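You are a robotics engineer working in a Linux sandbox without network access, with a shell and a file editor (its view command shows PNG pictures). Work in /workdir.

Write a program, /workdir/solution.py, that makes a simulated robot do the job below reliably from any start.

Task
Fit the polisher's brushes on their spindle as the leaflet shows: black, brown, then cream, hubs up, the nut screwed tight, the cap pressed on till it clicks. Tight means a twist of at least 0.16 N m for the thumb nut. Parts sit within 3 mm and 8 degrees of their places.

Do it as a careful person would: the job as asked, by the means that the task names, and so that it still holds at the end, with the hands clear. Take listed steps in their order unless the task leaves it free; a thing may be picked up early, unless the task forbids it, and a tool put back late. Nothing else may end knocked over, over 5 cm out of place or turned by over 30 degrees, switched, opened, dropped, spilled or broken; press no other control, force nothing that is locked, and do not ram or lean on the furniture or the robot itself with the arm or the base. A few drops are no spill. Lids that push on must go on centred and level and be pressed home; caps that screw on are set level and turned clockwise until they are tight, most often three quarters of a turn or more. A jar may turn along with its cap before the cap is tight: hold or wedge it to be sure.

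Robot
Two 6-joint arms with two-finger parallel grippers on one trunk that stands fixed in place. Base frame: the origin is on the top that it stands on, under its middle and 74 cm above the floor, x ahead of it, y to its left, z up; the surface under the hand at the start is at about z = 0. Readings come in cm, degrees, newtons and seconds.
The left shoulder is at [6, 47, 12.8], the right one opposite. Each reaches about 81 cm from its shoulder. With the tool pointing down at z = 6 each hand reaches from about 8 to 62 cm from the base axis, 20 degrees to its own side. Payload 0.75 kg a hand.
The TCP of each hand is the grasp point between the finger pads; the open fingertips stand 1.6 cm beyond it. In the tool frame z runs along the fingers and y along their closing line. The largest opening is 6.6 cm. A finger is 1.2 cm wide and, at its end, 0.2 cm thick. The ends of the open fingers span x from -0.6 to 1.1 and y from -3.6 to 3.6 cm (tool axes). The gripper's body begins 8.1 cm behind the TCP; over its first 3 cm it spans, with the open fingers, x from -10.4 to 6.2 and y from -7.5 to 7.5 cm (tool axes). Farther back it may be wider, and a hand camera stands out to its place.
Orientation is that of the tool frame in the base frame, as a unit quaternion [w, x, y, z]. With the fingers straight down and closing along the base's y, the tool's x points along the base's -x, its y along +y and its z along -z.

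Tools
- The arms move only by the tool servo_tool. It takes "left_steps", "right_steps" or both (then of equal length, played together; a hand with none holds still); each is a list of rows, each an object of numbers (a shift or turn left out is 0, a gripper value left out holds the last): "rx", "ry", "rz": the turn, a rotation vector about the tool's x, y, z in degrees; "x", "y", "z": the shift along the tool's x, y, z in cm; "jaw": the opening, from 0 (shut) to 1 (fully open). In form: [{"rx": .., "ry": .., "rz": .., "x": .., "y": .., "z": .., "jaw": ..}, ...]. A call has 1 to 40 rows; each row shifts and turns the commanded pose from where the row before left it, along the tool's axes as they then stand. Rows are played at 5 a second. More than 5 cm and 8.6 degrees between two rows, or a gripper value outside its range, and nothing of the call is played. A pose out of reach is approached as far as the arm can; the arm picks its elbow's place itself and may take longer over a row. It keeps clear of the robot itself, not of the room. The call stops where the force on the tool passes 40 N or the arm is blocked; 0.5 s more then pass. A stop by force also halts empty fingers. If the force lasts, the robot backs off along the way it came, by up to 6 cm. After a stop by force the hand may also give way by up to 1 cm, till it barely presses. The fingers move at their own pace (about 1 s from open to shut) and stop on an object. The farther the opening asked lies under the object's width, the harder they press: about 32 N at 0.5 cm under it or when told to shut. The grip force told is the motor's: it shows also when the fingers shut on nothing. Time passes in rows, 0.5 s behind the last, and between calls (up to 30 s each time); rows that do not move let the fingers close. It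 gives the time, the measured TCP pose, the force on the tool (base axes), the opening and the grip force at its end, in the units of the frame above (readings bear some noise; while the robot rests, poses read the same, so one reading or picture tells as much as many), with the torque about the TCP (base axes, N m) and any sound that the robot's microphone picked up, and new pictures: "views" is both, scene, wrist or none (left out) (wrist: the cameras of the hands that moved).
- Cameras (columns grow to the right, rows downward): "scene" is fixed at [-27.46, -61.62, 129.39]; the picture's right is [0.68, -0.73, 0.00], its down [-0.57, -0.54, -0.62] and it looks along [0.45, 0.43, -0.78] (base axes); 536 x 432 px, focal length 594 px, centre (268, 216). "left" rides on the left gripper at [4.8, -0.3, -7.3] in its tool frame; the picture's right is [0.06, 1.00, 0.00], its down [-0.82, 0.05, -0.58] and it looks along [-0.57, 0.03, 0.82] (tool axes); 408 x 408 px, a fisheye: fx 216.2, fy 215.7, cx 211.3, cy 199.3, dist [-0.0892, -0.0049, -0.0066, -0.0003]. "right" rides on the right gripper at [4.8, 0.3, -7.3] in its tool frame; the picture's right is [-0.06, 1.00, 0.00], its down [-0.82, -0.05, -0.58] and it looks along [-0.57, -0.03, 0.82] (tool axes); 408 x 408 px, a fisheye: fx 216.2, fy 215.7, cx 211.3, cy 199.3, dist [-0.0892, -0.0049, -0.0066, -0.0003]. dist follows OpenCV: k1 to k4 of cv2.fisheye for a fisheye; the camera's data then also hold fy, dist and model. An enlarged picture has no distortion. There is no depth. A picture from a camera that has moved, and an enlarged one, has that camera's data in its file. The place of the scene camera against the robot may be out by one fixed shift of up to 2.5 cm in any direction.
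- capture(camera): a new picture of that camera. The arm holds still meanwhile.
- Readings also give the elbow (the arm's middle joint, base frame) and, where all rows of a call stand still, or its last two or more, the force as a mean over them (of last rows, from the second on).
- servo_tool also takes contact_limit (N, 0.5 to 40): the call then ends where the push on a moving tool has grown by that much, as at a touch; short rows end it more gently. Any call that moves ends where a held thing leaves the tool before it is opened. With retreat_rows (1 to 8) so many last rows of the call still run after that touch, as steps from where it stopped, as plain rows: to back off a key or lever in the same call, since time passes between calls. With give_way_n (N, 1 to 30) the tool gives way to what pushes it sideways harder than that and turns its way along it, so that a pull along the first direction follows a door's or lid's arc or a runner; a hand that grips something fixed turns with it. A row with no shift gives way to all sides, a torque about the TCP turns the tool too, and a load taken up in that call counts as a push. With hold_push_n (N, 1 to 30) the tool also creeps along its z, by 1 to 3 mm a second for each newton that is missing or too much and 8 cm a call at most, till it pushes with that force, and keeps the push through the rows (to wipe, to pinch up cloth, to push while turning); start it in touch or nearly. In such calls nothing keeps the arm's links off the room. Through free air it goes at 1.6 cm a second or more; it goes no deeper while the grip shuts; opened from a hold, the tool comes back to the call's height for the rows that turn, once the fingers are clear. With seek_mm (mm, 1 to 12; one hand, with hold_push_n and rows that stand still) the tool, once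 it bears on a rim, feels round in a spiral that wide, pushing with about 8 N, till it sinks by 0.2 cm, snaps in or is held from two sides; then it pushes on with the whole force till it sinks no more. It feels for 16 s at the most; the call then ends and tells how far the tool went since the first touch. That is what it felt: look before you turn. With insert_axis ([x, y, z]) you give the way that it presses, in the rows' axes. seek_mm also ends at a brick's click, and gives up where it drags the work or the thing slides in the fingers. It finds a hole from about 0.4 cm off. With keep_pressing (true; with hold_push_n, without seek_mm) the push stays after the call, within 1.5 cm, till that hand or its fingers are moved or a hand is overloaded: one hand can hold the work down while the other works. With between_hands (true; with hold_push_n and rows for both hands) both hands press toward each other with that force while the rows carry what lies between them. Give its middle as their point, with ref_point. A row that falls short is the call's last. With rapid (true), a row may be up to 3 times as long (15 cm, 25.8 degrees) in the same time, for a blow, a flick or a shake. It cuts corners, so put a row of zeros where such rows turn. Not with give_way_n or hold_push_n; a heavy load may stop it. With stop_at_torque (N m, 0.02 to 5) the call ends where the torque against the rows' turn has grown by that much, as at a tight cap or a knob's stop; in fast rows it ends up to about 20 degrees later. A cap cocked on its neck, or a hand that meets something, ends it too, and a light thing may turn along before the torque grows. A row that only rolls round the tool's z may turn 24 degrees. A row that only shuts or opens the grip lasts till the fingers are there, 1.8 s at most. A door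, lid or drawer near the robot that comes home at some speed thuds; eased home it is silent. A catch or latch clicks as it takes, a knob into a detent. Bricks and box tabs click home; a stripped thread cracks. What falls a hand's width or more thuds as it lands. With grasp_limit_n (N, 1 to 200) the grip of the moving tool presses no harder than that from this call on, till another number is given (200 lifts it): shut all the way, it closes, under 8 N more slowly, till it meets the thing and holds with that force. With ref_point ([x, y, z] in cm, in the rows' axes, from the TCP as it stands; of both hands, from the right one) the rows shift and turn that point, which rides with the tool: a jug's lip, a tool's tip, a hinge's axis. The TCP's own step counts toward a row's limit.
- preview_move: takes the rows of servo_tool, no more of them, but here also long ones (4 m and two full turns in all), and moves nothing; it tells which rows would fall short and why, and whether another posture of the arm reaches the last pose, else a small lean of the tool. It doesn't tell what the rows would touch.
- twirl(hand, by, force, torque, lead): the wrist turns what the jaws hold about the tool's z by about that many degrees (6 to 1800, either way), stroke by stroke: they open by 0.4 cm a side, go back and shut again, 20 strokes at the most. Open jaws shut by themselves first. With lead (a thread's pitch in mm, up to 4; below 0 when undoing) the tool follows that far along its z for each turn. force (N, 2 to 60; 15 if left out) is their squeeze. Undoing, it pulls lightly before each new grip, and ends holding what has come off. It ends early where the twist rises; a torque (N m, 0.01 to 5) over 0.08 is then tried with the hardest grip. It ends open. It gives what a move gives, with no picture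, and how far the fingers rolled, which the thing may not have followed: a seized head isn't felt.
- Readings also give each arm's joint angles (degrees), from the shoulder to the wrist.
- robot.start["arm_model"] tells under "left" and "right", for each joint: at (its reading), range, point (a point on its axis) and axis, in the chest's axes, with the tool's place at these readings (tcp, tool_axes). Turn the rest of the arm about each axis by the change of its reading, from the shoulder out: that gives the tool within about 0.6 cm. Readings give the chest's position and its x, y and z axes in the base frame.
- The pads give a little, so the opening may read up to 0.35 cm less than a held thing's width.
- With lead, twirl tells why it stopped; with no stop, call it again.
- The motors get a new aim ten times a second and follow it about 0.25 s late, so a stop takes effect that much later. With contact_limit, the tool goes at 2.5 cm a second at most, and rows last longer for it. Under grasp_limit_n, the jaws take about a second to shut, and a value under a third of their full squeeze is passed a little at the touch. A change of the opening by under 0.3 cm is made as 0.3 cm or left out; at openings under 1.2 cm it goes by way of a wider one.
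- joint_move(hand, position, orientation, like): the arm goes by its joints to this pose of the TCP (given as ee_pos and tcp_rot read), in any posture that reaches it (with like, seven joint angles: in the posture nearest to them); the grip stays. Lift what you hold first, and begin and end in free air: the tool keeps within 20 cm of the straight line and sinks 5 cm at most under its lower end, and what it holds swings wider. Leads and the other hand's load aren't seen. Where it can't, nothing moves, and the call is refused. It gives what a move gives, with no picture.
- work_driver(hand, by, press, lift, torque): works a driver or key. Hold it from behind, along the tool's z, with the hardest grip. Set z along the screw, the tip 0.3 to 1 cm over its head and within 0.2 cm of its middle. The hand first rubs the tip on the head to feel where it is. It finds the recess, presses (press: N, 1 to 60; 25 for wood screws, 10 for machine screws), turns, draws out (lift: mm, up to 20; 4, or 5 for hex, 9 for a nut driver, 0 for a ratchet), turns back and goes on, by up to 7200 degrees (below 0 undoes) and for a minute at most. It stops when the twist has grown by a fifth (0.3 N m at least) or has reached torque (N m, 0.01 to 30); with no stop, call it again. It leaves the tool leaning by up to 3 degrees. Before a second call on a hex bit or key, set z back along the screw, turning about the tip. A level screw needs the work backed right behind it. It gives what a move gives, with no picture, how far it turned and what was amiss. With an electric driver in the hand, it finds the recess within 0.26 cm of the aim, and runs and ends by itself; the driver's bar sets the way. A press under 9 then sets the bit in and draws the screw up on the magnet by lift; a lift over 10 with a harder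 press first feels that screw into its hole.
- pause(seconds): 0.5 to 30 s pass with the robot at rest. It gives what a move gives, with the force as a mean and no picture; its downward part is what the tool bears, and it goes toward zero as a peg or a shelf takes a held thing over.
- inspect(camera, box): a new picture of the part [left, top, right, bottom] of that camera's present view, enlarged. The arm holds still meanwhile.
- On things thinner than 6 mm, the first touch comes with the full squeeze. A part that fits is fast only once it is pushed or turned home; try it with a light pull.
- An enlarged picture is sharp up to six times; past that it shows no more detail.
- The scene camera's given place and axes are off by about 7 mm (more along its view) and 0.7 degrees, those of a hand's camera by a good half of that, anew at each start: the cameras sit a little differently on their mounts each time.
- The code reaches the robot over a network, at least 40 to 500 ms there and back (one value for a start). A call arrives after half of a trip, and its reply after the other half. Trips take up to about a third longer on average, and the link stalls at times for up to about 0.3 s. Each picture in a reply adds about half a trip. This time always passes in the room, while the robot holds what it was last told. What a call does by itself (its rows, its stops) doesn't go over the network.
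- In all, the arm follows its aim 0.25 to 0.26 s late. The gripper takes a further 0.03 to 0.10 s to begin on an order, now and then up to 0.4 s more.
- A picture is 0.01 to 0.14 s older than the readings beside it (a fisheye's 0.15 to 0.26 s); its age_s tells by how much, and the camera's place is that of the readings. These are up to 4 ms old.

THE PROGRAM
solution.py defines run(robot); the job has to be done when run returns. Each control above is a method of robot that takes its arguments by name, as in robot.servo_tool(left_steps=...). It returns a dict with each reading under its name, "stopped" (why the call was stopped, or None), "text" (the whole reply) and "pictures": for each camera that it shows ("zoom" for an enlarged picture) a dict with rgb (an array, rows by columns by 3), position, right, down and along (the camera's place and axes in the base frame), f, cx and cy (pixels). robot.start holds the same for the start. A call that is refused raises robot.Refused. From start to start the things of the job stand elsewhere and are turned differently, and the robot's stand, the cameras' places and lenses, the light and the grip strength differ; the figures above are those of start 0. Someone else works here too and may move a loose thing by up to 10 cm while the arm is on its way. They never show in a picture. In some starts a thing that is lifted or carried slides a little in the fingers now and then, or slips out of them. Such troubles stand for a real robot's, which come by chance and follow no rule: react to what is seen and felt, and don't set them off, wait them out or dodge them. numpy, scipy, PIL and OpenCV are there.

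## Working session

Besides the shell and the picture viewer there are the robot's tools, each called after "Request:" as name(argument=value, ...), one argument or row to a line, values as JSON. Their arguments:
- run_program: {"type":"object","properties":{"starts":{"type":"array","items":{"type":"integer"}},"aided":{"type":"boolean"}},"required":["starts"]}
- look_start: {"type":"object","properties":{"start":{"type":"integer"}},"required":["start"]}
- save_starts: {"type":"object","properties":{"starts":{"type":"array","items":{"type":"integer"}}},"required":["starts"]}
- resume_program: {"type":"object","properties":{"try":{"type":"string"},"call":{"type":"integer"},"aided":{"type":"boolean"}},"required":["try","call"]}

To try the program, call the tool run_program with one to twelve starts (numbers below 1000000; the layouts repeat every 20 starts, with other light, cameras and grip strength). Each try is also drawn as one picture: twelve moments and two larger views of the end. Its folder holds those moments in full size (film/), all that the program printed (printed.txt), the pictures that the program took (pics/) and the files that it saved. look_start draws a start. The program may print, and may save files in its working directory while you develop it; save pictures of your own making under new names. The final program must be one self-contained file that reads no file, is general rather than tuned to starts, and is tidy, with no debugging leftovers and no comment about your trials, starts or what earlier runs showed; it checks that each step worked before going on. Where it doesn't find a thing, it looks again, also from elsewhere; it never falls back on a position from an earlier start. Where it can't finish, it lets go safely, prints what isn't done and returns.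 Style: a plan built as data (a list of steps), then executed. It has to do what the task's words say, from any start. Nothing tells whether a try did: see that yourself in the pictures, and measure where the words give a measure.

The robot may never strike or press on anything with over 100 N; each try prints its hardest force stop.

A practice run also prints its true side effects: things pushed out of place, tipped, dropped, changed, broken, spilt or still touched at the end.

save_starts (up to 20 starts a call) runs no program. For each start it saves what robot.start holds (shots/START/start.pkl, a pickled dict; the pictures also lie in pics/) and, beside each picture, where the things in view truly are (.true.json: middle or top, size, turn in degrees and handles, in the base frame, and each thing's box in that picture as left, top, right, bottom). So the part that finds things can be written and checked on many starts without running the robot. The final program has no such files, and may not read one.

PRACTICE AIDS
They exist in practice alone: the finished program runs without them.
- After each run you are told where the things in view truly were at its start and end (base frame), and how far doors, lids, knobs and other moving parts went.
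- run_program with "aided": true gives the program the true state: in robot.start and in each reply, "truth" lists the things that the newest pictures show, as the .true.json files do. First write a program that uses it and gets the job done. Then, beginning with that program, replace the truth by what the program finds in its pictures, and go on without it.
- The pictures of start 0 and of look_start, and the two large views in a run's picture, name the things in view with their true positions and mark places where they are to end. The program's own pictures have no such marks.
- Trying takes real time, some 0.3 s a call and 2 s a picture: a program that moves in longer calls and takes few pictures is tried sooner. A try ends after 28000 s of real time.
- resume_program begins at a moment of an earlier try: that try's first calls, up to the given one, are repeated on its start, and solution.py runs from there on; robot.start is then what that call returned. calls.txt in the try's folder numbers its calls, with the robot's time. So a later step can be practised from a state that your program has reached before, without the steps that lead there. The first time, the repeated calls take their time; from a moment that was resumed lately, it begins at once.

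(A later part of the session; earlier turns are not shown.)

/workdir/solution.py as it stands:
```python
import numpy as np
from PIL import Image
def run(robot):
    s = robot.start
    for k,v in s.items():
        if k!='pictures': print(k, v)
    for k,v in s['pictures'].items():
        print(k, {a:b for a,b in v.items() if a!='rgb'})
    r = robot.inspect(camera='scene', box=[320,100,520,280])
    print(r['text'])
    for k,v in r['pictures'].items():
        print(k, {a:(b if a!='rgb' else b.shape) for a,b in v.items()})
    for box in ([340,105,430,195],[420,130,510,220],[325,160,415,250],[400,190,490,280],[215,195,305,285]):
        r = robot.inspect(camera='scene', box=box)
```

View /workdir/runs/002_start0/pics/001_zoom.png

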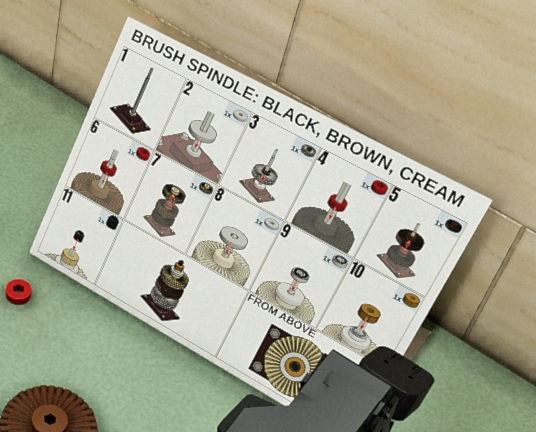

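View /workdir/runs/002_start0/pics/002_zoom.png

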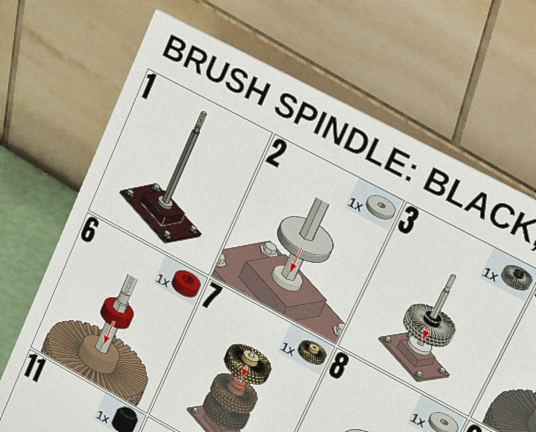

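View /workdir/runs/002_start0/pics/003_zoom.png

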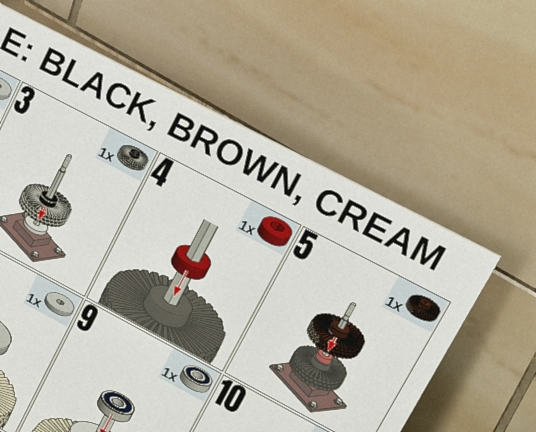

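View /workdir/runs/002_start0/pics/004_zoom.png

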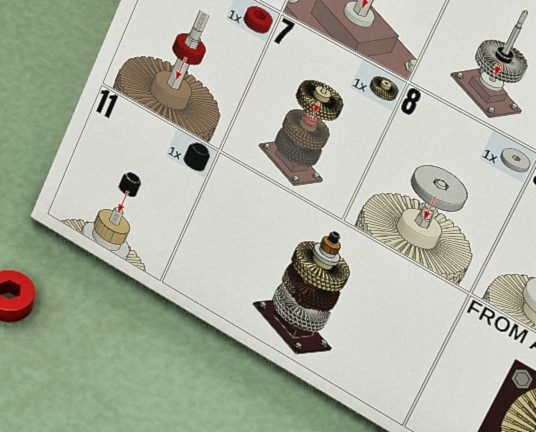

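View /workdir/runs/002_start0/pics/005_zoom.png

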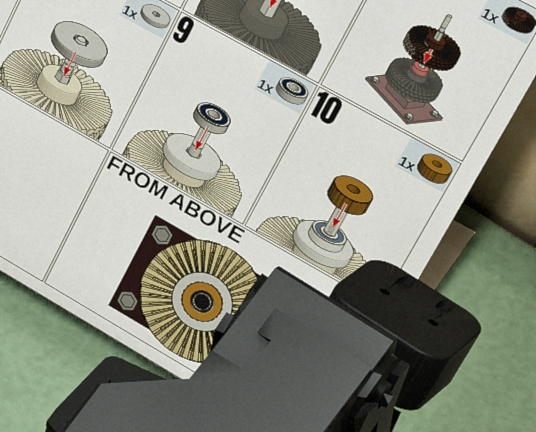

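View /workdir/runs/002_start0/pics/006_zoom.png

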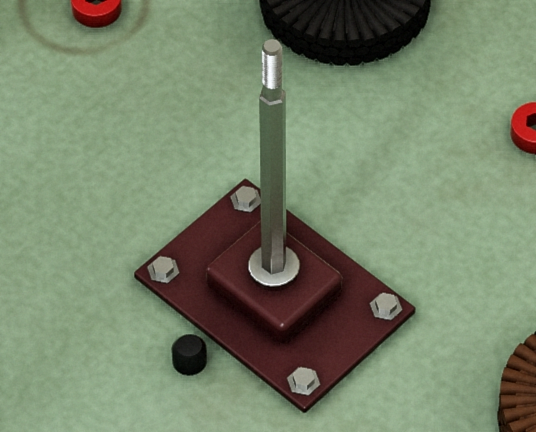

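View /workdir/runs/002_start0/film.png

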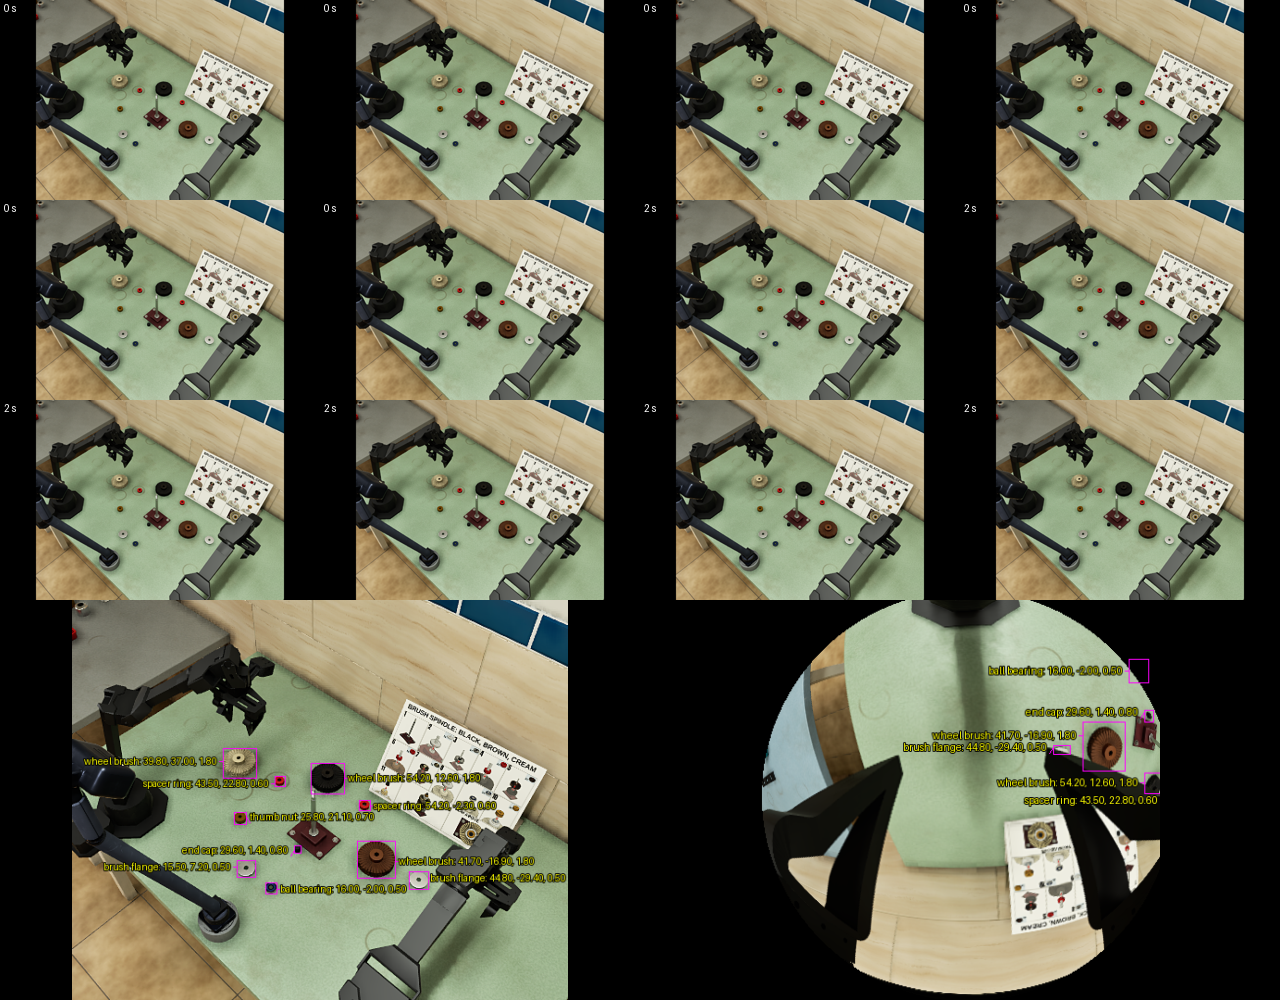

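```bash
cd /workdir; mkdir -p dev; cat > dev/mont.py <<'EOF'
import pickle, numpy as np, json
from PIL import Image
for cam in ['scene','left','right']:
  for h in range(0,20,10) if cam!='scene' else range(0,20,6):
    n = 10 if cam!='scene' else 6
    ims=[pickle.load(open(f'shots/{i}/start.pkl','rb'))['pictures'][cam]['rgb'] for i in range(h,min(20,h+n))]
    c = 3 if cam=='scene' else 4
    while len(ims)%c: ims.append(np.zeros_like(ims[0]))
    Image.fromarray(np.vstack([np.hstack(ims[j:j+c]) for j in range(0,len(ims),c)])).save(f'dev/m_{cam}_{h}.png')
for i in range(20):
    s=pickle.load(open(f'shots/{i}/start.pkl','rb'))
    t=json.load(open(f'shots/{i}/pics/000_scene.true.json'))
    p=s['pictures']['scene']
    print(i, s['left_ee_pos'], s['right_ee_pos'], s['chest position'], p['position'], p['along'], p['f'], p['rgb'].shape)
    print('    ', [(x['name'].split()[-1][:4], *x['centre'], x['size'][0], x['size'][2], x['tilt']) for x in t['things']])
EOF
python3 dev/mont.py
```

```text
0 [29.49, 19.61, 37.32] [30.08, -46.97, 32.48] [0.01, 0.03, 12.79] [-27.46 -61.62 129.39] [ 0.4537  0.4256 -0.783 ] 593.5 (432, 536, 3)
     [('flan', 15.5, 7.2, 0.5, 5.0, 0.9, 0), ('brus', 54.2, 12.6, 1.8, 10.4, 3.6, 0), ('ring', 43.5, 22.8, 0.6, 3.0, 1.2, 0), ('brus', 41.7, -16.9, 1.8, 10.4, 3.6, 0), ('ring', 54.2, -2.3, 0.6, 3.0, 1.2, 0), ('brus', 39.8, 37.0, 1.8, 10.4, 3.6, 0), ('flan', 44.8, -29.4, 0.5, 5.0, 0.9, 0), ('bear', 16.0, -2.0, 0.5, 3.0, 0.9, 0), ('nut', 25.8, 21.1, 0.7, 3.4, 1.4, 0), ('cap', 29.6, 1.4, 0.8, 1.9, 1.6, 0)]
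1 [30.06, 46.99, 32.51] [30.1, -46.96, 32.49] [-0.01, -0.01, 12.8] [-10.33  52.05 102.15] [ 0.3596 -0.4719 -0.805 ] 532.0 (432, 536, 3)
     [('flan', 35.0, 24.8, 0.5, 5.0, 0.9, 0), ('brus', 20.7, 1.1, 1.8, 10.4, 3.6, 0), ('ring', 46.5, 4.0, 0.6, 3.0, 1.2, 0), ('brus', 26.1, -20.8, 1.8, 10.4, 3.6, 0), ('ring', 13.3, -14.2, 0.6, 3.0, 1.2, 0), ('brus', 15.2, 24.1, 1.8, 10.4, 3.6, 0), ('flan', 38.4, -1.8, 0.5, 5.0, 0.9, 0), ('bear', 48.9, -1.7, 0.5, 3.0, 0.9, 0), ('nut', 43.3, -13.6, 0.7, 3.4, 1.4, 0), ('cap', 36.7, 5.7, 0.8, 1.9, 1.6, 0)]
2 [30.05, 46.99, 32.48] [30.05, -47.03, 32.51] [-0.0, 0.0, 12.81] [-40.32  50.65 126.74] [ 0.5105 -0.3547 -0.7833] 593.5 (432, 536, 3)
     [('flan', 26.3, 30.9, 0.5, 5.0, 0.9, 0), ('brus', 44.8, 30.7, 1.8, 10.4, 3.6, 0), ('ring', 23.8, 6.4, 0.6, 3.0, 1.2, 0), ('brus', 28.9, -18.0, 1.8, 10.4, 3.6, 0), ('ring', 47.1, 8.4, 0.6, 3.0, 1.2, 0), ('brus', 14.2, 20.8, 1.8, 10.4, 3.6, 0), ('flan', 46.9, -35.7, 0.5, 5.0, 0.9, 0), ('bear', 25.9, -8.1, 0.5, 3.0, 0.9, 0), ('nut', 39.8, -9.0, 0.7, 3.4, 1.4, 0), ('cap', 46.2, -2.4, 0.8, 1.9, 1.6, 0)]
3 [25.31, 14.01, 37.28] [30.08, -46.99, 32.49] [-0.0, 0.01, 12.79] [-20.03 -47.08  98.66] [ 0.4838  0.4495 -0.751 ] 537.5 (432, 536, 3)
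     [('flan', 14.9, 29.2, 0.5, 5.0, 0.9, 0), ('brus', 43.6, 30.5, 1.8, 10.4, 3.6, 0), ('ring', 31.0, 33.2, 0.6, 3.0, 1.2, 0), ('brus', 50.3, 3.3, 1.8, 10.4, 3.6, 0), ('ring', 30.6, -30.9, 0.6, 3.0, 1.2, 0), ('brus', 10.2, 14.8, 1.8, 10.4, 3.6, 0), ('flan', 32.9, -2.1, 0.5, 5.0, 0.9, 0), ('bear', 28.3, 8.9, 0.5, 3.0, 0.9, 0), ('nut', 18.6, -6.0, 0.7, 3.4, 1.4, 0), ('cap', 23.6, 2.3, 0.8, 1.9, 1.6, 0)]
4 [28.79, 20.62, 37.34] [30.05, -47.03, 32.49] [0.01, -0.0, 12.8] [5.0000e-02 6.8500e+00 1.2687e+02] [ 0.2241  0.0505 -0.9733] 538.6 (432, 536, 3)
     [('flan', 20.3, 7.3, 0.5, 5.0, 0.9, 0), ('brus', 50.8, 25.4, 1.8, 10.4, 3.6, 0), ('ring', 39.0, 28.6, 0.6, 3.0, 1.2, 0), ('brus', 41.4, -7.3, 1.8, 10.4, 3.6, 0), ('ring', 29.7, 3.0, 0.6, 3.0, 1.2, 0), ('brus', 49.2, 47.5, 1.8, 10.4, 3.6, 0), ('flan', 38.8, -20.5, 0.5, 5.0, 0.9, 0), ('bear', 12.6, 24.4, 0.5, 3.0, 0.9, 0), ('nut', 47.7, 9.2, 0.7, 3.4, 1.4, 0), ('cap', 33.8, 26.2, 0.8, 1.9, 1.6, 0)]
5 [25.24, 14.13, 37.28] [30.09, -46.98, 32.53] [0.01, 0.0, 12.81] [  7.36 -53.8  103.83] [ 0.1914  0.5251 -0.8293] 504.6 (432, 536, 3)
     [('flan', 31.8, -3.7, 0.5, 5.0, 0.9, 0), ('brus', 42.0, 3.5, 1.8, 10.4, 3.6, 0), ('ring', 12.8, 20.5, 0.6, 3.0, 1.2, 0), ('brus', 48.8, -10.3, 1.8, 10.4, 3.6, 0), ('ring', 37.1, -15.3, 0.6, 3.0, 1.2, 0), ('brus', 25.1, 46.8, 1.8, 10.4, 3.6, 0), ('flan', 23.2, -21.9, 0.5, 5.0, 0.9, 0), ('bear', 16.4, -6.7, 0.5, 3.0, 0.9, 0), ('nut', 26.1, 19.7, 0.7, 3.4, 1.4, 0), ('cap', 18.5, -12.0, 0.8, 1.9, 1.6, 0)]
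6 [29.15, 30.08, 37.37] [30.06, -47.01, 32.5] [-0.01, 0.0, 12.81] [ -1.45 -80.16 132.66] [ 0.1723  0.5643 -0.8074] 593.5 (432, 536, 3)
     [('flan', 17.5, 20.5, 0.5, 5.0, 0.9, 0), ('brus', 41.7, 25.0, 1.8, 10.4, 3.6, 0), ('ring', 3.5, 19.4, 0.6, 3.0, 1.2, 0), ('brus', 50.5, 9.4, 1.8, 10.4, 3.6, 0), ('ring', 32.7, -1.5, 0.6, 3.0, 1.2, 0), ('brus', 27.4, 45.7, 1.8, 10.4, 3.6, 0), ('flan', 29.6, 21.3, 0.5, 5.0, 0.9, 0), ('bear', 22.1, -23.4, 0.5, 3.0, 0.9, 0), ('nut', 20.2, -8.9, 0.7, 3.4, 1.4, 0), ('cap', 14.2, 32.8, 0.8, 1.9, 1.6, 0)]
7 [28.47, 21.05, 37.35] [30.09, -47.04, 32.51] [0.0, -0.01, 12.79] [-25.16 -47.43  99.1 ] [ 0.5423  0.4409 -0.7152] 593.5 (432, 536, 3)
     [('flan', 23.7, 9.6, 0.5, 5.0, 0.9, 0), ('brus', 42.0, 29.0, 1.8, 10.4, 3.6, 0), ('ring', 17.4, 27.3, 0.6, 3.0, 1.2, 0), ('brus', 50.5, 0.5, 1.8, 10.4, 3.6, 0), ('ring', 30.3, -21.4, 0.6, 3.0, 1.2, 0), ('brus', 37.4, 49.6, 1.8, 10.4, 3.6, 0), ('flan', 11.1, 1.1, 0.5, 5.0, 0.9, 0), ('bear', 36.2, -16.5, 0.5, 3.0, 0.9, 0), ('nut', 16.5, 18.1, 0.7, 3.4, 1.4, 0), ('cap', 47.1, 9.8, 0.8, 1.9, 1.6, 0)]
8 [30.07, 46.99, 32.47] [30.07, -47.01, 32.53] [-0.02, -0.01, 12.79] [-1.09 71.72 84.94] [ 0.3036 -0.7081 -0.6375] 593.5 (432, 536, 3)
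     [('flan', 48.2, 5.4, 0.5, 5.0, 0.9, 0), ('brus', 52.9, 23.6, 1.8, 10.4, 3.6, 0), ('ring', 23.5, 9.5, 0.6, 3.0, 1.2, 0), ('brus', 26.1, -28.0, 1.8, 10.4, 3.6, 0), ('ring', 45.0, -1.5, 0.6, 3.0, 1.2, 0), ('brus', 32.8, 20.1, 1.8, 10.4, 3.6, 0), ('flan', 22.9, 2.8, 0.5, 5.0, 0.9, 0), ('bear', 34.0, -8.9, 0.5, 3.0, 0.9, 0), ('nut', 20.7, -6.6, 0.7, 3.4, 1.4, 0), ('cap', 28.1, -10.6, 0.8, 1.9, 1.6, 0), ('leaf', 62.3, -34.4, 13.3, 42.0, 26.5, 0)]
9 [30.04, 47.02, 32.48] [29.42, -19.73, 37.33] [-0.01, 0.01, 12.8] [-28.19  52.68  98.81] [ 0.4684 -0.494  -0.7324] 575.7 (432, 536, 3)
     [('flan', 23.0, -2.1, 0.5, 5.0, 0.9, 0), ('brus', 40.9, 15.7, 1.8, 10.4, 3.6, 0), ('ring', 28.5, 21.8, 0.6, 3.0, 1.2, 0), ('brus', 46.8, -28.0, 1.8, 10.4, 3.6, 0), ('ring', 14.5, 0.0, 0.6, 3.0, 1.2, 0), ('brus', 22.9, 38.4, 1.8, 10.4, 3.6, 0), ('flan', 25.3, -28.6, 0.5, 5.0, 0.9, 0), ('bear', 25.5, 12.3, 0.5, 3.0, 0.9, 0), ('nut', 44.1, -12.3, 0.7, 3.4, 1.4, 0), ('cap', 57.0, 21.3, 0.8, 1.9, 1.6, 0)]
10 [30.04, 46.95, 32.46] [29.74, -19.18, 37.32] [-0.0, 0.02, 12.8] [-17.29 -52.16 113.44] [ 0.3974  0.2603 -0.8799] 527.0 (432, 536, 3)
     [('flan', 28.0, 6.4, 0.5, 5.0, 0.9, 0), ('brus', 49.3, -1.8, 1.8, 10.4, 3.6, 0), ('ring', 45.3, 10.8, 0.6, 3.0, 1.2, 0), ('brus', 42.4, -25.3, 1.8, 10.4, 3.6, 0), ('ring', 8.1, -25.6, 0.6, 3.0, 1.2, 0), ('brus', 38.6, 31.5, 1.8, 10.4, 3.6, 0), ('flan', 47.4, -37.5, 0.5, 5.0, 0.9, 0), ('bear', 22.5, -20.6, 0.5, 3.0, 0.9, 0), ('nut', 15.0, 10.7, 0.7, 3.4, 1.4, 0), ('cap', 13.6, -23.5, 0.8, 1.9, 1.6, 0)]
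11 [29.01, 20.29, 37.32] [30.05, -47.02, 32.49] [0.0, 0.01, 12.78] [-18.86 -64.81  83.26] [ 0.4829  0.672  -0.5614] 496.4 (432, 536, 3)
     [('flan', 48.9, 12.7, 0.5, 5.0, 0.9, 0), ('brus', 43.0, 25.4, 1.8, 10.4, 3.6, 0), ('ring', 26.7, 8.0, 0.6, 3.0, 1.2, 0), ('brus', 42.5, -4.4, 1.8, 10.4, 3.6, 0), ('ring', 15.2, 17.3, 0.6, 3.0, 1.2, 0), ('brus', 36.0, 46.7, 1.8, 10.4, 3.6, 0), ('flan', 49.8, -18.7, 0.5, 5.0, 0.9, 0), ('bear', 16.3, -0.4, 0.5, 3.0, 0.9, 0), ('nut', 33.6, 22.8, 0.7, 3.4, 1.4, 0), ('cap', 42.2, 7.6, 0.8, 1.9, 1.6, 0)]
12 [30.04, 46.98, 32.47] [30.07, -46.98, 32.52] [-0.01, -0.0, 12.8] [-48.86 -88.63 107.74] [ 0.5763  0.564  -0.5914] 593.5 (432, 536, 3)
     [('flan', 48.9, 1.3, 0.5, 5.0, 0.9, 0), ('brus', 58.2, 22.8, 1.8, 10.4, 3.6, 0), ('ring', 28.8, 6.3, 0.6, 3.0, 1.2, 0), ('brus', 50.0, -11.8, 1.8, 10.4, 3.6, 0), ('ring', 9.2, -10.6, 0.6, 3.0, 1.2, 0), ('brus', 54.4, 41.0, 1.8, 10.4, 3.6, 0), ('flan', 27.9, -18.5, 0.5, 5.0, 0.9, 0), ('bear', 38.0, 16.0, 0.5, 3.0, 0.9, 0), ('nut', 21.1, 9.6, 0.7, 3.4, 1.4, 0), ('cap', 30.4, 21.5, 0.8, 1.9, 1.6, 0)]
13 [30.07, 47.06, 32.49] [30.08, -46.97, 32.52] [-0.0, 0.0, 12.79] [-19.77 -70.97 131.45] [ 0.3971  0.4823 -0.7809] 593.5 (432, 536, 3)
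     [('flan', 42.6, -0.2, 0.5, 5.0, 0.9, 0), ('brus', 43.2, 16.4, 1.8, 10.4, 3.6, 0), ('ring', 30.3, 37.1, 0.6, 3.0, 1.2, 0), ('brus', 36.0, -27.8, 1.8, 10.4, 3.6, 0), ('ring', 22.2, -5.1, 0.6, 3.0, 1.2, 0), ('brus', 47.9, 36.6, 1.8, 10.4, 3.6, 0), ('flan', 29.6, -9.8, 0.5, 5.0, 0.9, 0), ('bear', 14.9, -12.1, 0.5, 3.0, 0.9, 0), ('nut', 7.7, -5.1, 0.7, 3.4, 1.4, 0), ('cap', 28.3, -2.2, 0.8, 1.9, 1.6, 0), ('leaf', 63.8, -29.9, 13.3, 42.0, 26.5, 0)]
14 [29.88, 19.04, 37.32] [30.07, -47.02, 32.48] [0.0, 0.0, 12.78] [-13.87 -52.24  89.9 ] [ 0.5103  0.5166 -0.6875] 508.2 (432, 536, 3)
     [('flan', 35.9, 33.7, 0.5, 5.0, 0.9, 0), ('brus', 45.7, 14.4, 1.8, 10.4, 3.6, 0), ('ring', 45.3, 1.8, 0.6, 3.0, 1.2, 0), ('brus', 46.7, -7.5, 1.8, 10.4, 3.6, 0), ('ring', 32.2, -22.4, 0.6, 3.0, 1.2, 0), ('brus', 36.8, 48.1, 1.8, 10.4, 3.6, 0), ('flan', 34.9, -7.4, 0.5, 5.0, 0.9, 0), ('bear', 18.5, -5.4, 0.5, 3.0, 0.9, 0), ('nut', 29.4, 9.1, 0.7, 3.4, 1.4, 0), ('cap', 19.7, 34.3, 0.8, 1.9, 1.6, 0)]
15 [26.93, 22.94, 37.36] [30.09, -47.0, 32.49] [0.01, 0.0, 12.81] [-24.21 -41.11 106.17] [ 0.4532  0.4235 -0.7844] 580.5 (432, 536, 3)
     [('flan', 17.2, 19.4, 0.5, 5.0, 0.9, 0), ('brus', 33.3, 36.4, 1.8, 10.4, 3.6, 0), ('ring', 20.3, 46.7, 0.6, 3.0, 1.2, 0), ('brus', 0.8, 13.9, 1.8, 10.4, 3.6, 0), ('ring', 30.0, -21.2, 0.6, 3.0, 1.2, 0), ('brus', 30.8, 63.2, 1.8, 10.4, 3.6, 0), ('flan', 31.7, -1.4, 0.5, 5.0, 0.9, 0), ('bear', 35.8, 12.3, 0.5, 3.0, 0.9, 0), ('nut', 5.3, -9.1, 0.7, 3.4, 1.4, 0), ('cap', 37.6, 25.3, 0.8, 1.9, 1.6, 0)]
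16 [30.05, 47.05, 32.5] [26.84, -23.09, 37.37] [0.01, 0.02, 12.8] [-22.97  55.88  95.83] [ 0.4971 -0.5233 -0.6921] 582.1 (432, 536, 3)
     [('flan', 15.5, -2.3, 0.5, 5.0, 0.9, 0), ('brus', 40.5, 9.8, 1.8, 10.4, 3.6, 0), ('ring', 32.9, 31.1, 0.6, 3.0, 1.2, 0), ('brus', 44.8, -32.4, 1.8, 10.4, 3.6, 0), ('ring', 39.5, -18.4, 0.6, 3.0, 1.2, 0), ('brus', 45.3, 26.4, 1.8, 10.4, 3.6, 0), ('flan', 43.8, -49.5, 0.5, 5.0, 0.9, 0), ('bear', 28.1, -14.5, 0.5, 3.0, 0.9, 0), ('nut', 43.4, -8.5, 0.7, 3.4, 1.4, 0), ('cap', 34.3, -19.4, 0.8, 1.9, 1.6, 0)]
17 [30.07, 46.95, 32.52] [30.06, -47.01, 32.48] [0.01, -0.01, 12.8] [-22.7   37.69  99.86] [ 0.5162 -0.3334 -0.7889] 567.1 (432, 536, 3)
     [('flan', 18.4, -0.5, 0.5, 5.0, 0.9, 0), ('brus', 47.7, 21.5, 1.8, 10.4, 3.6, 0), ('ring', 31.2, 14.6, 0.6, 3.0, 1.2, 0), ('brus', 20.9, -26.8, 1.8, 10.4, 3.6, 0), ('ring', 27.0, -8.7, 0.6, 3.0, 1.2, 0), ('brus', 35.6, 38.0, 1.8, 10.4, 3.6, 0), ('flan', 43.3, 3.5, 0.5, 5.0, 0.9, 0), ('bear', 29.1, -39.5, 0.5, 3.0, 0.9, 0), ('nut', 25.5, -16.5, 0.7, 3.4, 1.4, 0), ('cap', 11.5, 12.5, 0.8, 1.9, 1.6, 0), ('leaf', 55.0, -25.7, 13.3, 42.0, 26.5, 0)]
18 [30.08, 47.0, 32.52] [30.09, -46.94, 32.5] [0.01, 0.01, 12.82] [-44.32 -73.46 110.91] [ 0.5756  0.5088 -0.6402] 593.5 (432, 536, 3)
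     [('flan', 13.4, 4.9, 0.5, 5.0, 0.9, 0), ('brus', 45.9, 7.4, 1.8, 10.4, 3.6, 0), ('ring', 17.3, 12.8, 0.6, 3.0, 1.2, 0), ('brus', 58.4, -6.5, 1.8, 10.4, 3.6, 0), ('ring', 37.8, -11.5, 0.6, 3.0, 1.2, 0), ('brus', 61.8, 13.7, 1.8, 10.4, 3.6, 0), ('flan', 29.8, -19.8, 0.5, 5.0, 0.9, 0), ('bear', 34.2, 9.3, 0.5, 3.0, 0.9, 0), ('nut', 26.0, 23.6, 0.7, 3.4, 1.4, 0), ('cap', 27.3, 4.1, 0.8, 1.9, 1.6, 0), ('leaf', 61.6, -36.2, 13.3, 42.0, 26.5, 0)]
19 [25.33, 14.01, 37.25] [30.05, -46.96, 32.53] [0.01, 0.0, 12.8] [-25.29 -53.08  93.22] [ 0.5318  0.4675 -0.7062] 508.8 (432, 536, 3)
     [('flan', 17.7, 3.1, 0.5, 5.0, 0.9, 0), ('brus', 55.6, 4.2, 1.8, 10.4, 3.6, 0), ('ring', 28.1, 30.8, 0.6, 3.0, 1.2, 0), ('brus', 39.5, -11.7, 1.8, 10.4, 3.6, 0), ('ring', 14.6, -7.8, 0.6, 3.0, 1.2, 0), ('brus', 46.2, 29.3, 1.8, 10.4, 3.6, 0), ('flan', 24.5, -29.3, 0.5, 5.0, 0.9, 0), ('bear', 44.0, -32.2, 0.5, 3.0, 0.9, 0), ('nut', 29.5, 7.4, 0.7, 3.4, 1.4, 0), ('cap', 29.3, 13.2, 0.8, 1.9, 1.6, 0), ('leaf', 61.3, -32.8, 13.3, 42.0, 26.5, 0)]
```

View /workdir/dev/m_scene_0.png

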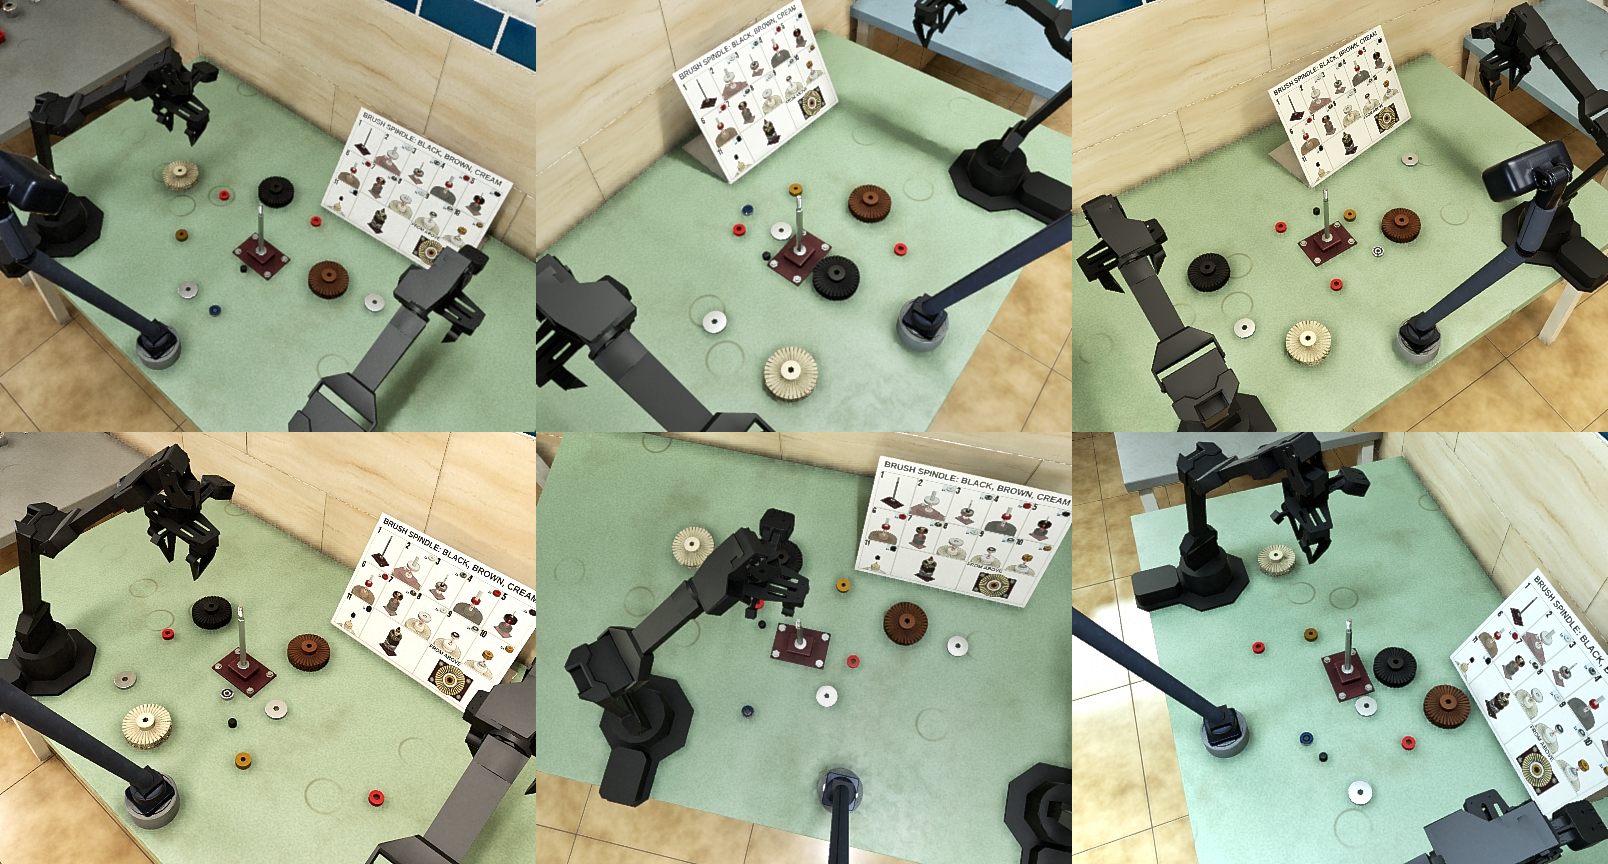

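View /workdir/dev/m_scene_6.png

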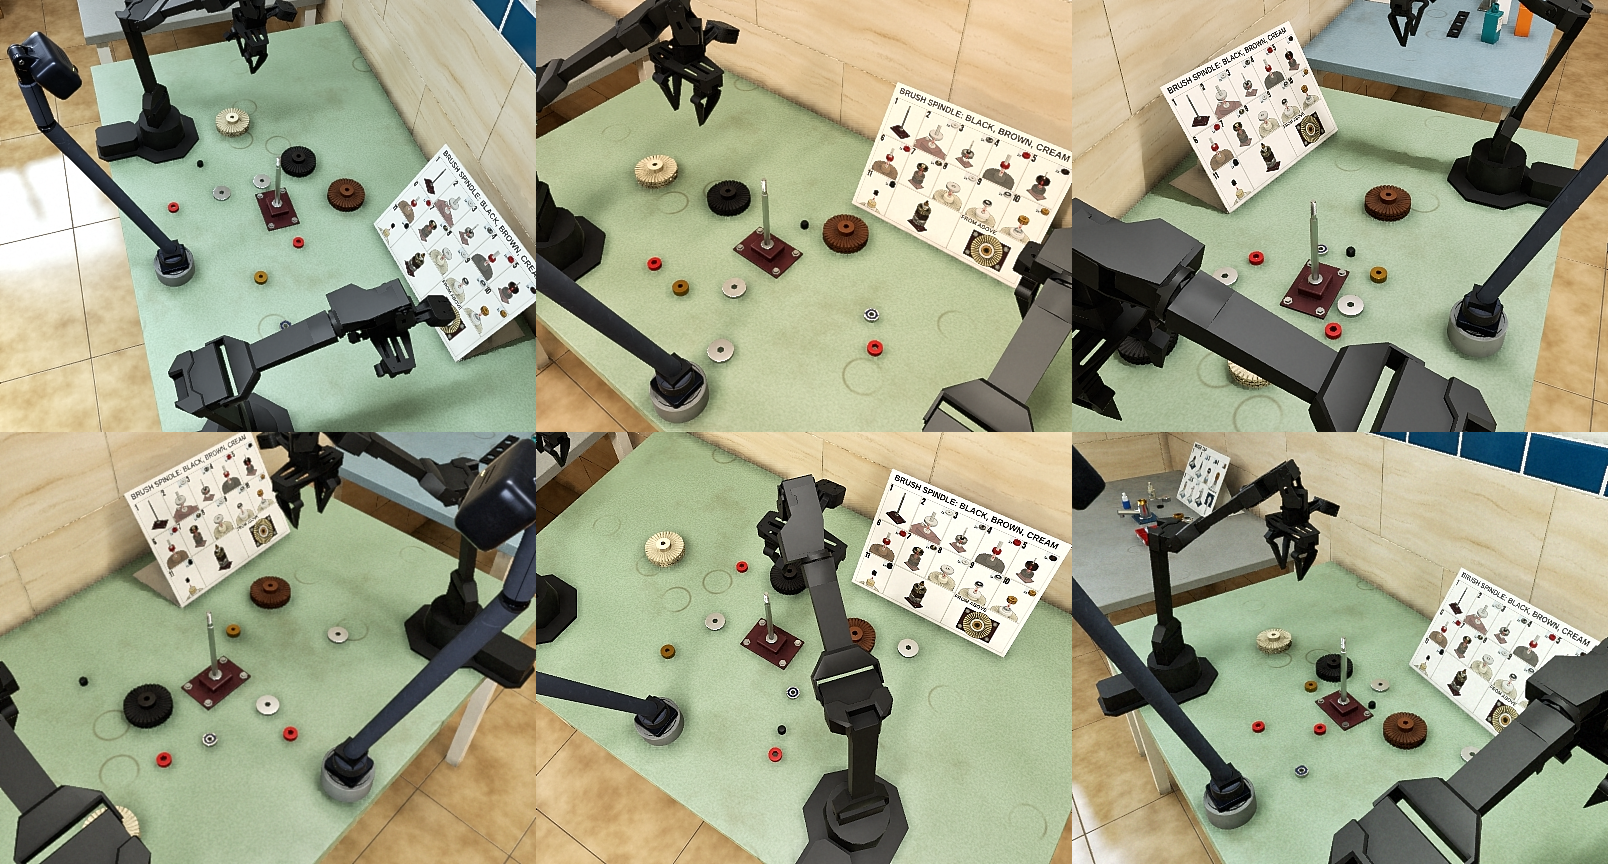

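View /workdir/dev/m_scene_12.png

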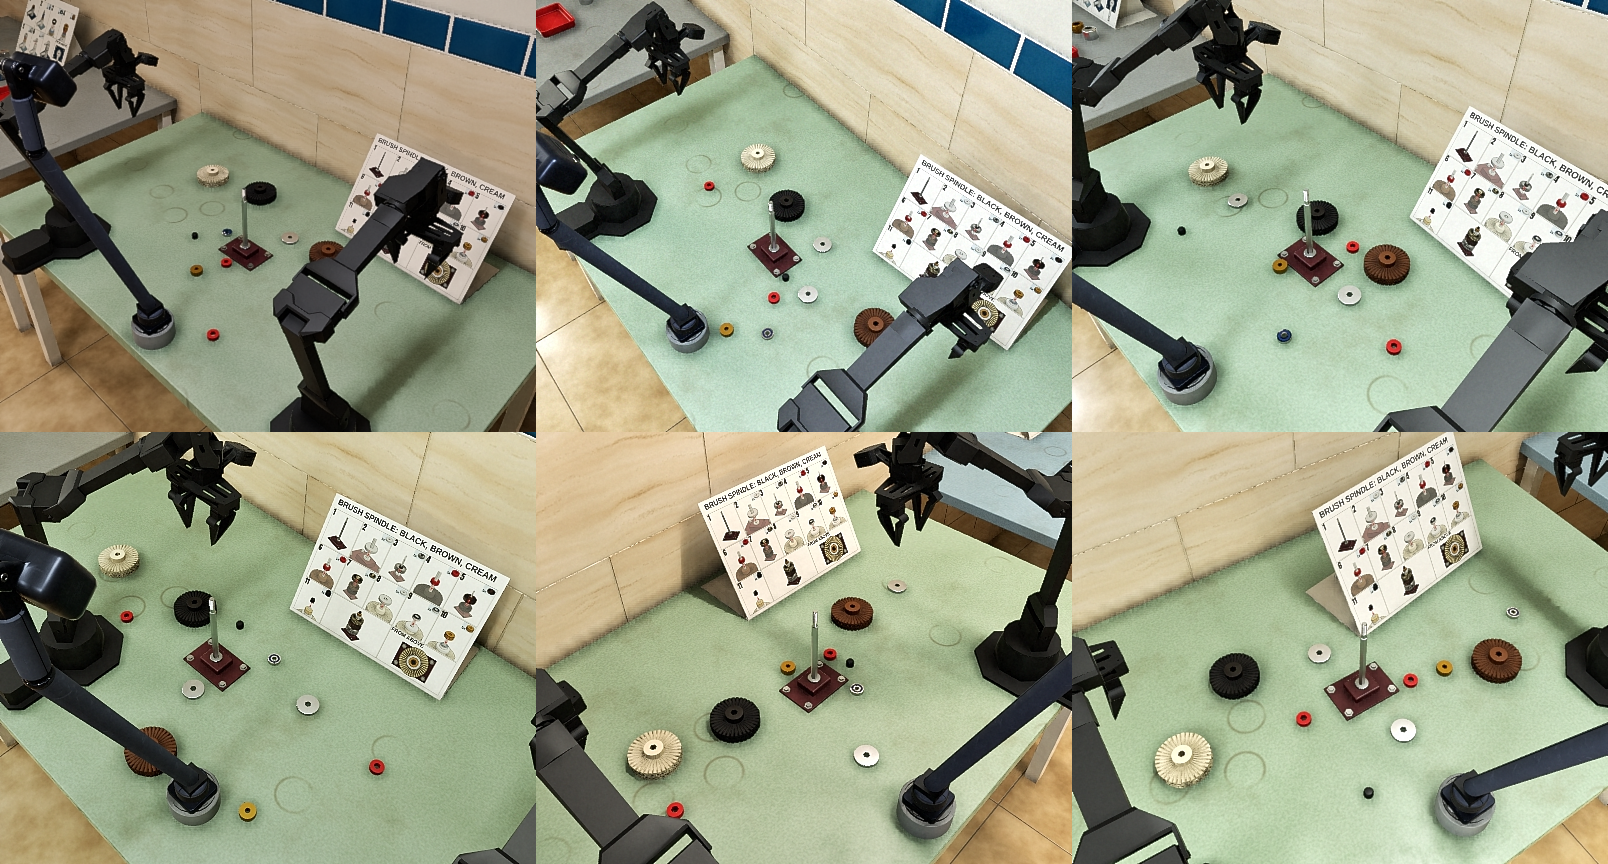

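```bash
cd /workdir; cat > dev/a1.py <<'EOF'
import pickle, numpy as np, json, cv2
from scipy.optimize import least_squares
def ray(c,u,v):
    d=np.array(c['right'])*(u-c['cx'])/c['f']+np.array(c['down'])*(v-c['cy'])/c['f']+np.array(c['along'])
    return np.array(c['position']),d
def hit(c,u,v,z):
    o,d=ray(c,u,v); return o+d*(z-o[2])/d[2]
def proj(c,p):
    q=np.array(p)-np.array(c['position']); z=q@np.array(c['along'])
    return np.array([q@np.array(c['right'])/z*c['f']+c['cx'],q@np.array(c['down'])/z*c['f']+c['cy']])
c=json.load(open('runs/002_start0/pics/006_zoom.json'))
print(c)
print('cap',hit(c,189,355,0.8))
for n,p in dict(a=(135,274),b=(246,179),c=(415,309),d=(304,409)).items(): print(n,hit(c,*p,0.3))
for n,p in dict(a=(162,268),b=(245,197),c=(386,305),d=(304,379)).items(): print(n,hit(c,*p,0.8))
for z in (2,2.5,3,3.5): print('collar',hit(c,274,265,z))
for z in (19,20,21,22,23): print('tip',hit(c,272,47,z), 'sh', hit(c,272,97,z-3))
for i in range(20):
    s=pickle.load(open(f'shots/{i}/start.pkl','rb'))
    p=s['pictures']['scene']; im=p['rgb'].astype(float)
    r,g,b=im[...,0],im[...,1],im[...,2]
    m=((r>1.5*g)&(b>0.8*g)&(r<150)&(r>25)&(r<3.5*g)).astype(np.uint8)
    m=cv2.morphologyEx(m,cv2.MORPH_CLOSE,np.ones((7,7)))
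    n,l,st,ce=cv2.connectedComponentsWithStats(m)
    k=1+np.argmax(st[1:,4])
    P=hit(p,*ce[k],0.8)
    print(i,P.round(1),st[k,4],'dl %.1f dr %.1f'%(np.hypot(P[0]-6,P[1]-47),np.hypot(P[0]-6,P[1]+47)))
EOF
python3 dev/a1.py
```

```text
{'position': [-27.46, -61.62, 129.39], 'right': [0.6841, -0.7293, 0.0], 'down': [-0.5711, -0.5357, -0.622], 'along': [0.4537, 0.4256, -0.783], 'f': 2848.6, 'cx': 306.4, 'cy': 100.8, 'age_s': 0.089}
cap [29.97847944  0.92673806  0.8       ]
a [31.95871213  7.09281216  0.3       ]
b [40.87331828  7.1716555   0.3       ]
c [40.79493043 -5.7366509   0.3       ]
d [31.95146017 -5.7123598   0.3       ]
a [33.02937195  6.02848545  0.8       ]
b [39.66031793  6.06978042  0.8       ]
c [39.64479097 -4.62384359  0.8       ]
d [33.09744706 -4.63671727  0.8       ]
collar [36.79081275  1.07767775  2.        ]
collar [36.53863121  0.83159219  2.5       ]
collar [36.28644967  0.58550663  3.        ]
collar [36.03426813  0.33942108  3.5       ]
tip [37.83981807  2.00515762 19.        ] sh [37.22500009  1.45891612 16.        ]
tip [37.24828063  1.42879058 20.        ] sh [36.65453532  0.9026156  17.        ]
tip [36.65674319  0.85242354 21.        ] sh [36.08407056  0.34631508 18.        ]
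tip [36.06520575  0.2760565  22.        ] sh [35.51360579 -0.20998544 19.        ]
tip [35.47366831 -0.30031054 23.        ] sh [34.94314102 -0.76628596 20.        ]
0 [35.8  0.3  0.8] 961 dl 55.4 dr 55.9
1 [28.8  2.5  0.8] 1265 dl 50.0 dr 54.5
2 [36.   1.7  0.8] 872 dl 54.3 dr 57.2
3 [33.4 10.4  0.8] 1095 dl 45.8 dr 63.6
4 [29.4 14.6  0.8] 1201 dl 40.0 dr 65.9
5 [30.   3.4  0.8] 1159 dl 49.8 dr 55.8
6 [29.6 13.4  0.8] 911 dl 41.0 dr 64.9
7 [35.5 12.1  0.8] 1229 dl 45.7 dr 66.1
8 [34.5  0.9  0.8] 1831 dl 54.2 dr 55.8
9 [35.5  2.3  0.8] 1285 dl 53.6 dr 57.4
10 [ 29.9 -12.    0.8] 1229 dl 63.6 dr 42.4
11 [36.6 10.8  0.8] 914 dl 47.4 dr 65.4
12 [38.1  5.5  0.8] 739 dl 52.5 dr 61.5
13 [32.1  4.5  0.8] 991 dl 49.8 dr 57.8
14 [36.5  8.4  0.8] 1258 dl 49.2 dr 63.2
15 [25.  20.9  0.8] 1207 dl 32.3 dr 70.5
16 [35.1 -8.   0.8] 1292 dl 62.3 dr 48.6
17 [30.1 -1.6  0.8] 1649 dl 54.3 dr 51.4
18 [34.5  2.2  0.8] 844 dl 53.1 dr 56.9
19 [36.3 -0.5  0.8] 1086 dl 56.3 dr 55.5
```

```bash
cd /workdir; cat > dev/lib0.py <<'EOF'
import numpy as np, pickle, math
from scipy.spatial.transform import Rotation as Rot
def qR(q): return Rot.from_quat([q[1],q[2],q[3],q[0]]).as_matrix()
def Rq(R):
    x,y,z,w=Rot.from_matrix(R).as_quat(); return [float(w),float(x),float(y),float(z)]
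def tool_R(az,tilt):
    return Rot.from_euler('z',az,degrees=True).as_matrix()@Rot.from_euler('y',180-tilt,degrees=True).as_matrix()
class B:
    def __init__(s,robot):
        s.r=robot; s.last=robot.start; s.log=[]
        s.cmd={h:s.pose(h) for h in ('left','right')}
    def pose(s,h): return np.array(s.last[h+'_ee_pos'],float),qR(s.last[h+'_tcp_rot'])
    def call(s,name,**k):
        r=getattr(s.r,name)(**k)
        if 'left_ee_pos' in r or 'right_ee_pos' in r: s.last={**s.last,**r}
        s.log.append((name,k,r)); return r
    def rows(s,h,p,R,step=3.0,turn=6.0,jaw=None,n=None):
        p0,R0=s.cmd[h]; rv=Rot.from_matrix(R0.T@R).as_rotvec()
        n=n or max(1,math.ceil(max(np.linalg.norm(p-p0)/step,np.degrees(np.linalg.norm(rv))/turn)))
        out=[]; Rc=R0
        for i in range(n):
            d=Rc.T@((p-p0)/n); a=np.degrees(rv/n)
            row=dict(zip(('x','y','z','rx','ry','rz'),map(float,[*d,*a])))
            if jaw is not None: row['jaw']=jaw
            out.append(row); Rc=Rc@Rot.from_rotvec(rv/n).as_matrix()
        return out
    def move(s,h,p,R,step=3.0,turn=6.0,jaw=None,n=None,**k):
        p=np.array(p,float); rows=s.rows(h,p,R,step,turn,jaw,n)
        for i in range(0,len(rows),40):
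            r=s.call('servo_tool',**{h+'_steps':rows[i:i+40]},**k)
        s.cmd[h]=(p,R); pm,Rm=s.pose(h)
        print('move',h,p.round(2),'err',(pm-p).round(2),np.degrees(Rot.from_matrix(Rm@R.T).as_rotvec()).round(2),'F',r[h+'_wrist_force'],r['stopped'],'q',r[h+'_joint angles'],'t',r['clock'])
        return r
    def save(s,n='log.pkl'): pickle.dump((s.r.start,s.log),open(n,'wb'))
EOF
cat dev/lib0.py > solution.py; cat >> solution.py <<'EOF'
def run(robot):
    b=B(robot); h='left'
    for i in range(3):
        r=b.call('servo_tool',left_steps=[{'x':0}]); print(r['text'])
    print(b.call('pause',seconds=1)['text'])
    def shots(boxes=()):
        r=b.call('capture',camera=h)
        for bx in boxes: r=b.call('inspect',camera=h,box=bx); print(r['text'])
    b.move(h,[32,8,30],tool_R(-55,30)); shots()
    for i in range(3):
        r=b.call('servo_tool',left_steps=[{'x':0}]); print(r['left_ee_pos'])
    b.move(h,[36.3,1.0,25],tool_R(-55,35)); shots([[140,80,280,220],[100,20,320,240]])
    for d in ([0.1,0,0],[0.2,0,0],[0.3,0,0],[0.4,0,0],[0.3,0,0],[0.2,0,0],[0.1,0,0],[0,0,0],[0,0,.1],[0,0,.2],[0,0,.3],[0,0,.4],[0,0,.3],[0,0,.2],[0,0,.1],[0,0,0]):
        b.move(h,np.array([36.3,1.0,25])+d,tool_R(-55,35))
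    b.move(h,[30,15,28],tool_R(-55,20))
    for p in ([25.8,21.1],[43.5,22.8],[39.8,37.0]):
        az=np.degrees(np.arctan2(p[1]-47,p[0]-6))
        b.move(h,[*p,15],tool_R(az,15)); shots()
        b.move(h,[*p,7],tool_R(az,15)); shots([[140,40,280,180]])
        b.move(h,[*p,15],tool_R(az,15))
    for p in ([15.5,7.2],[16,-2]):
        az=np.degrees(np.arctan2(p[1]-47,p[0]-6))
        b.move(h,[*p,15],tool_R(az,15)); shots()
        b.move(h,[*p,7],tool_R(az,15)); shots([[140,40,280,180]])
        b.move(h,[*p,15],tool_R(az,15))
    b.save()
EOF
```

```text
(no output)
```

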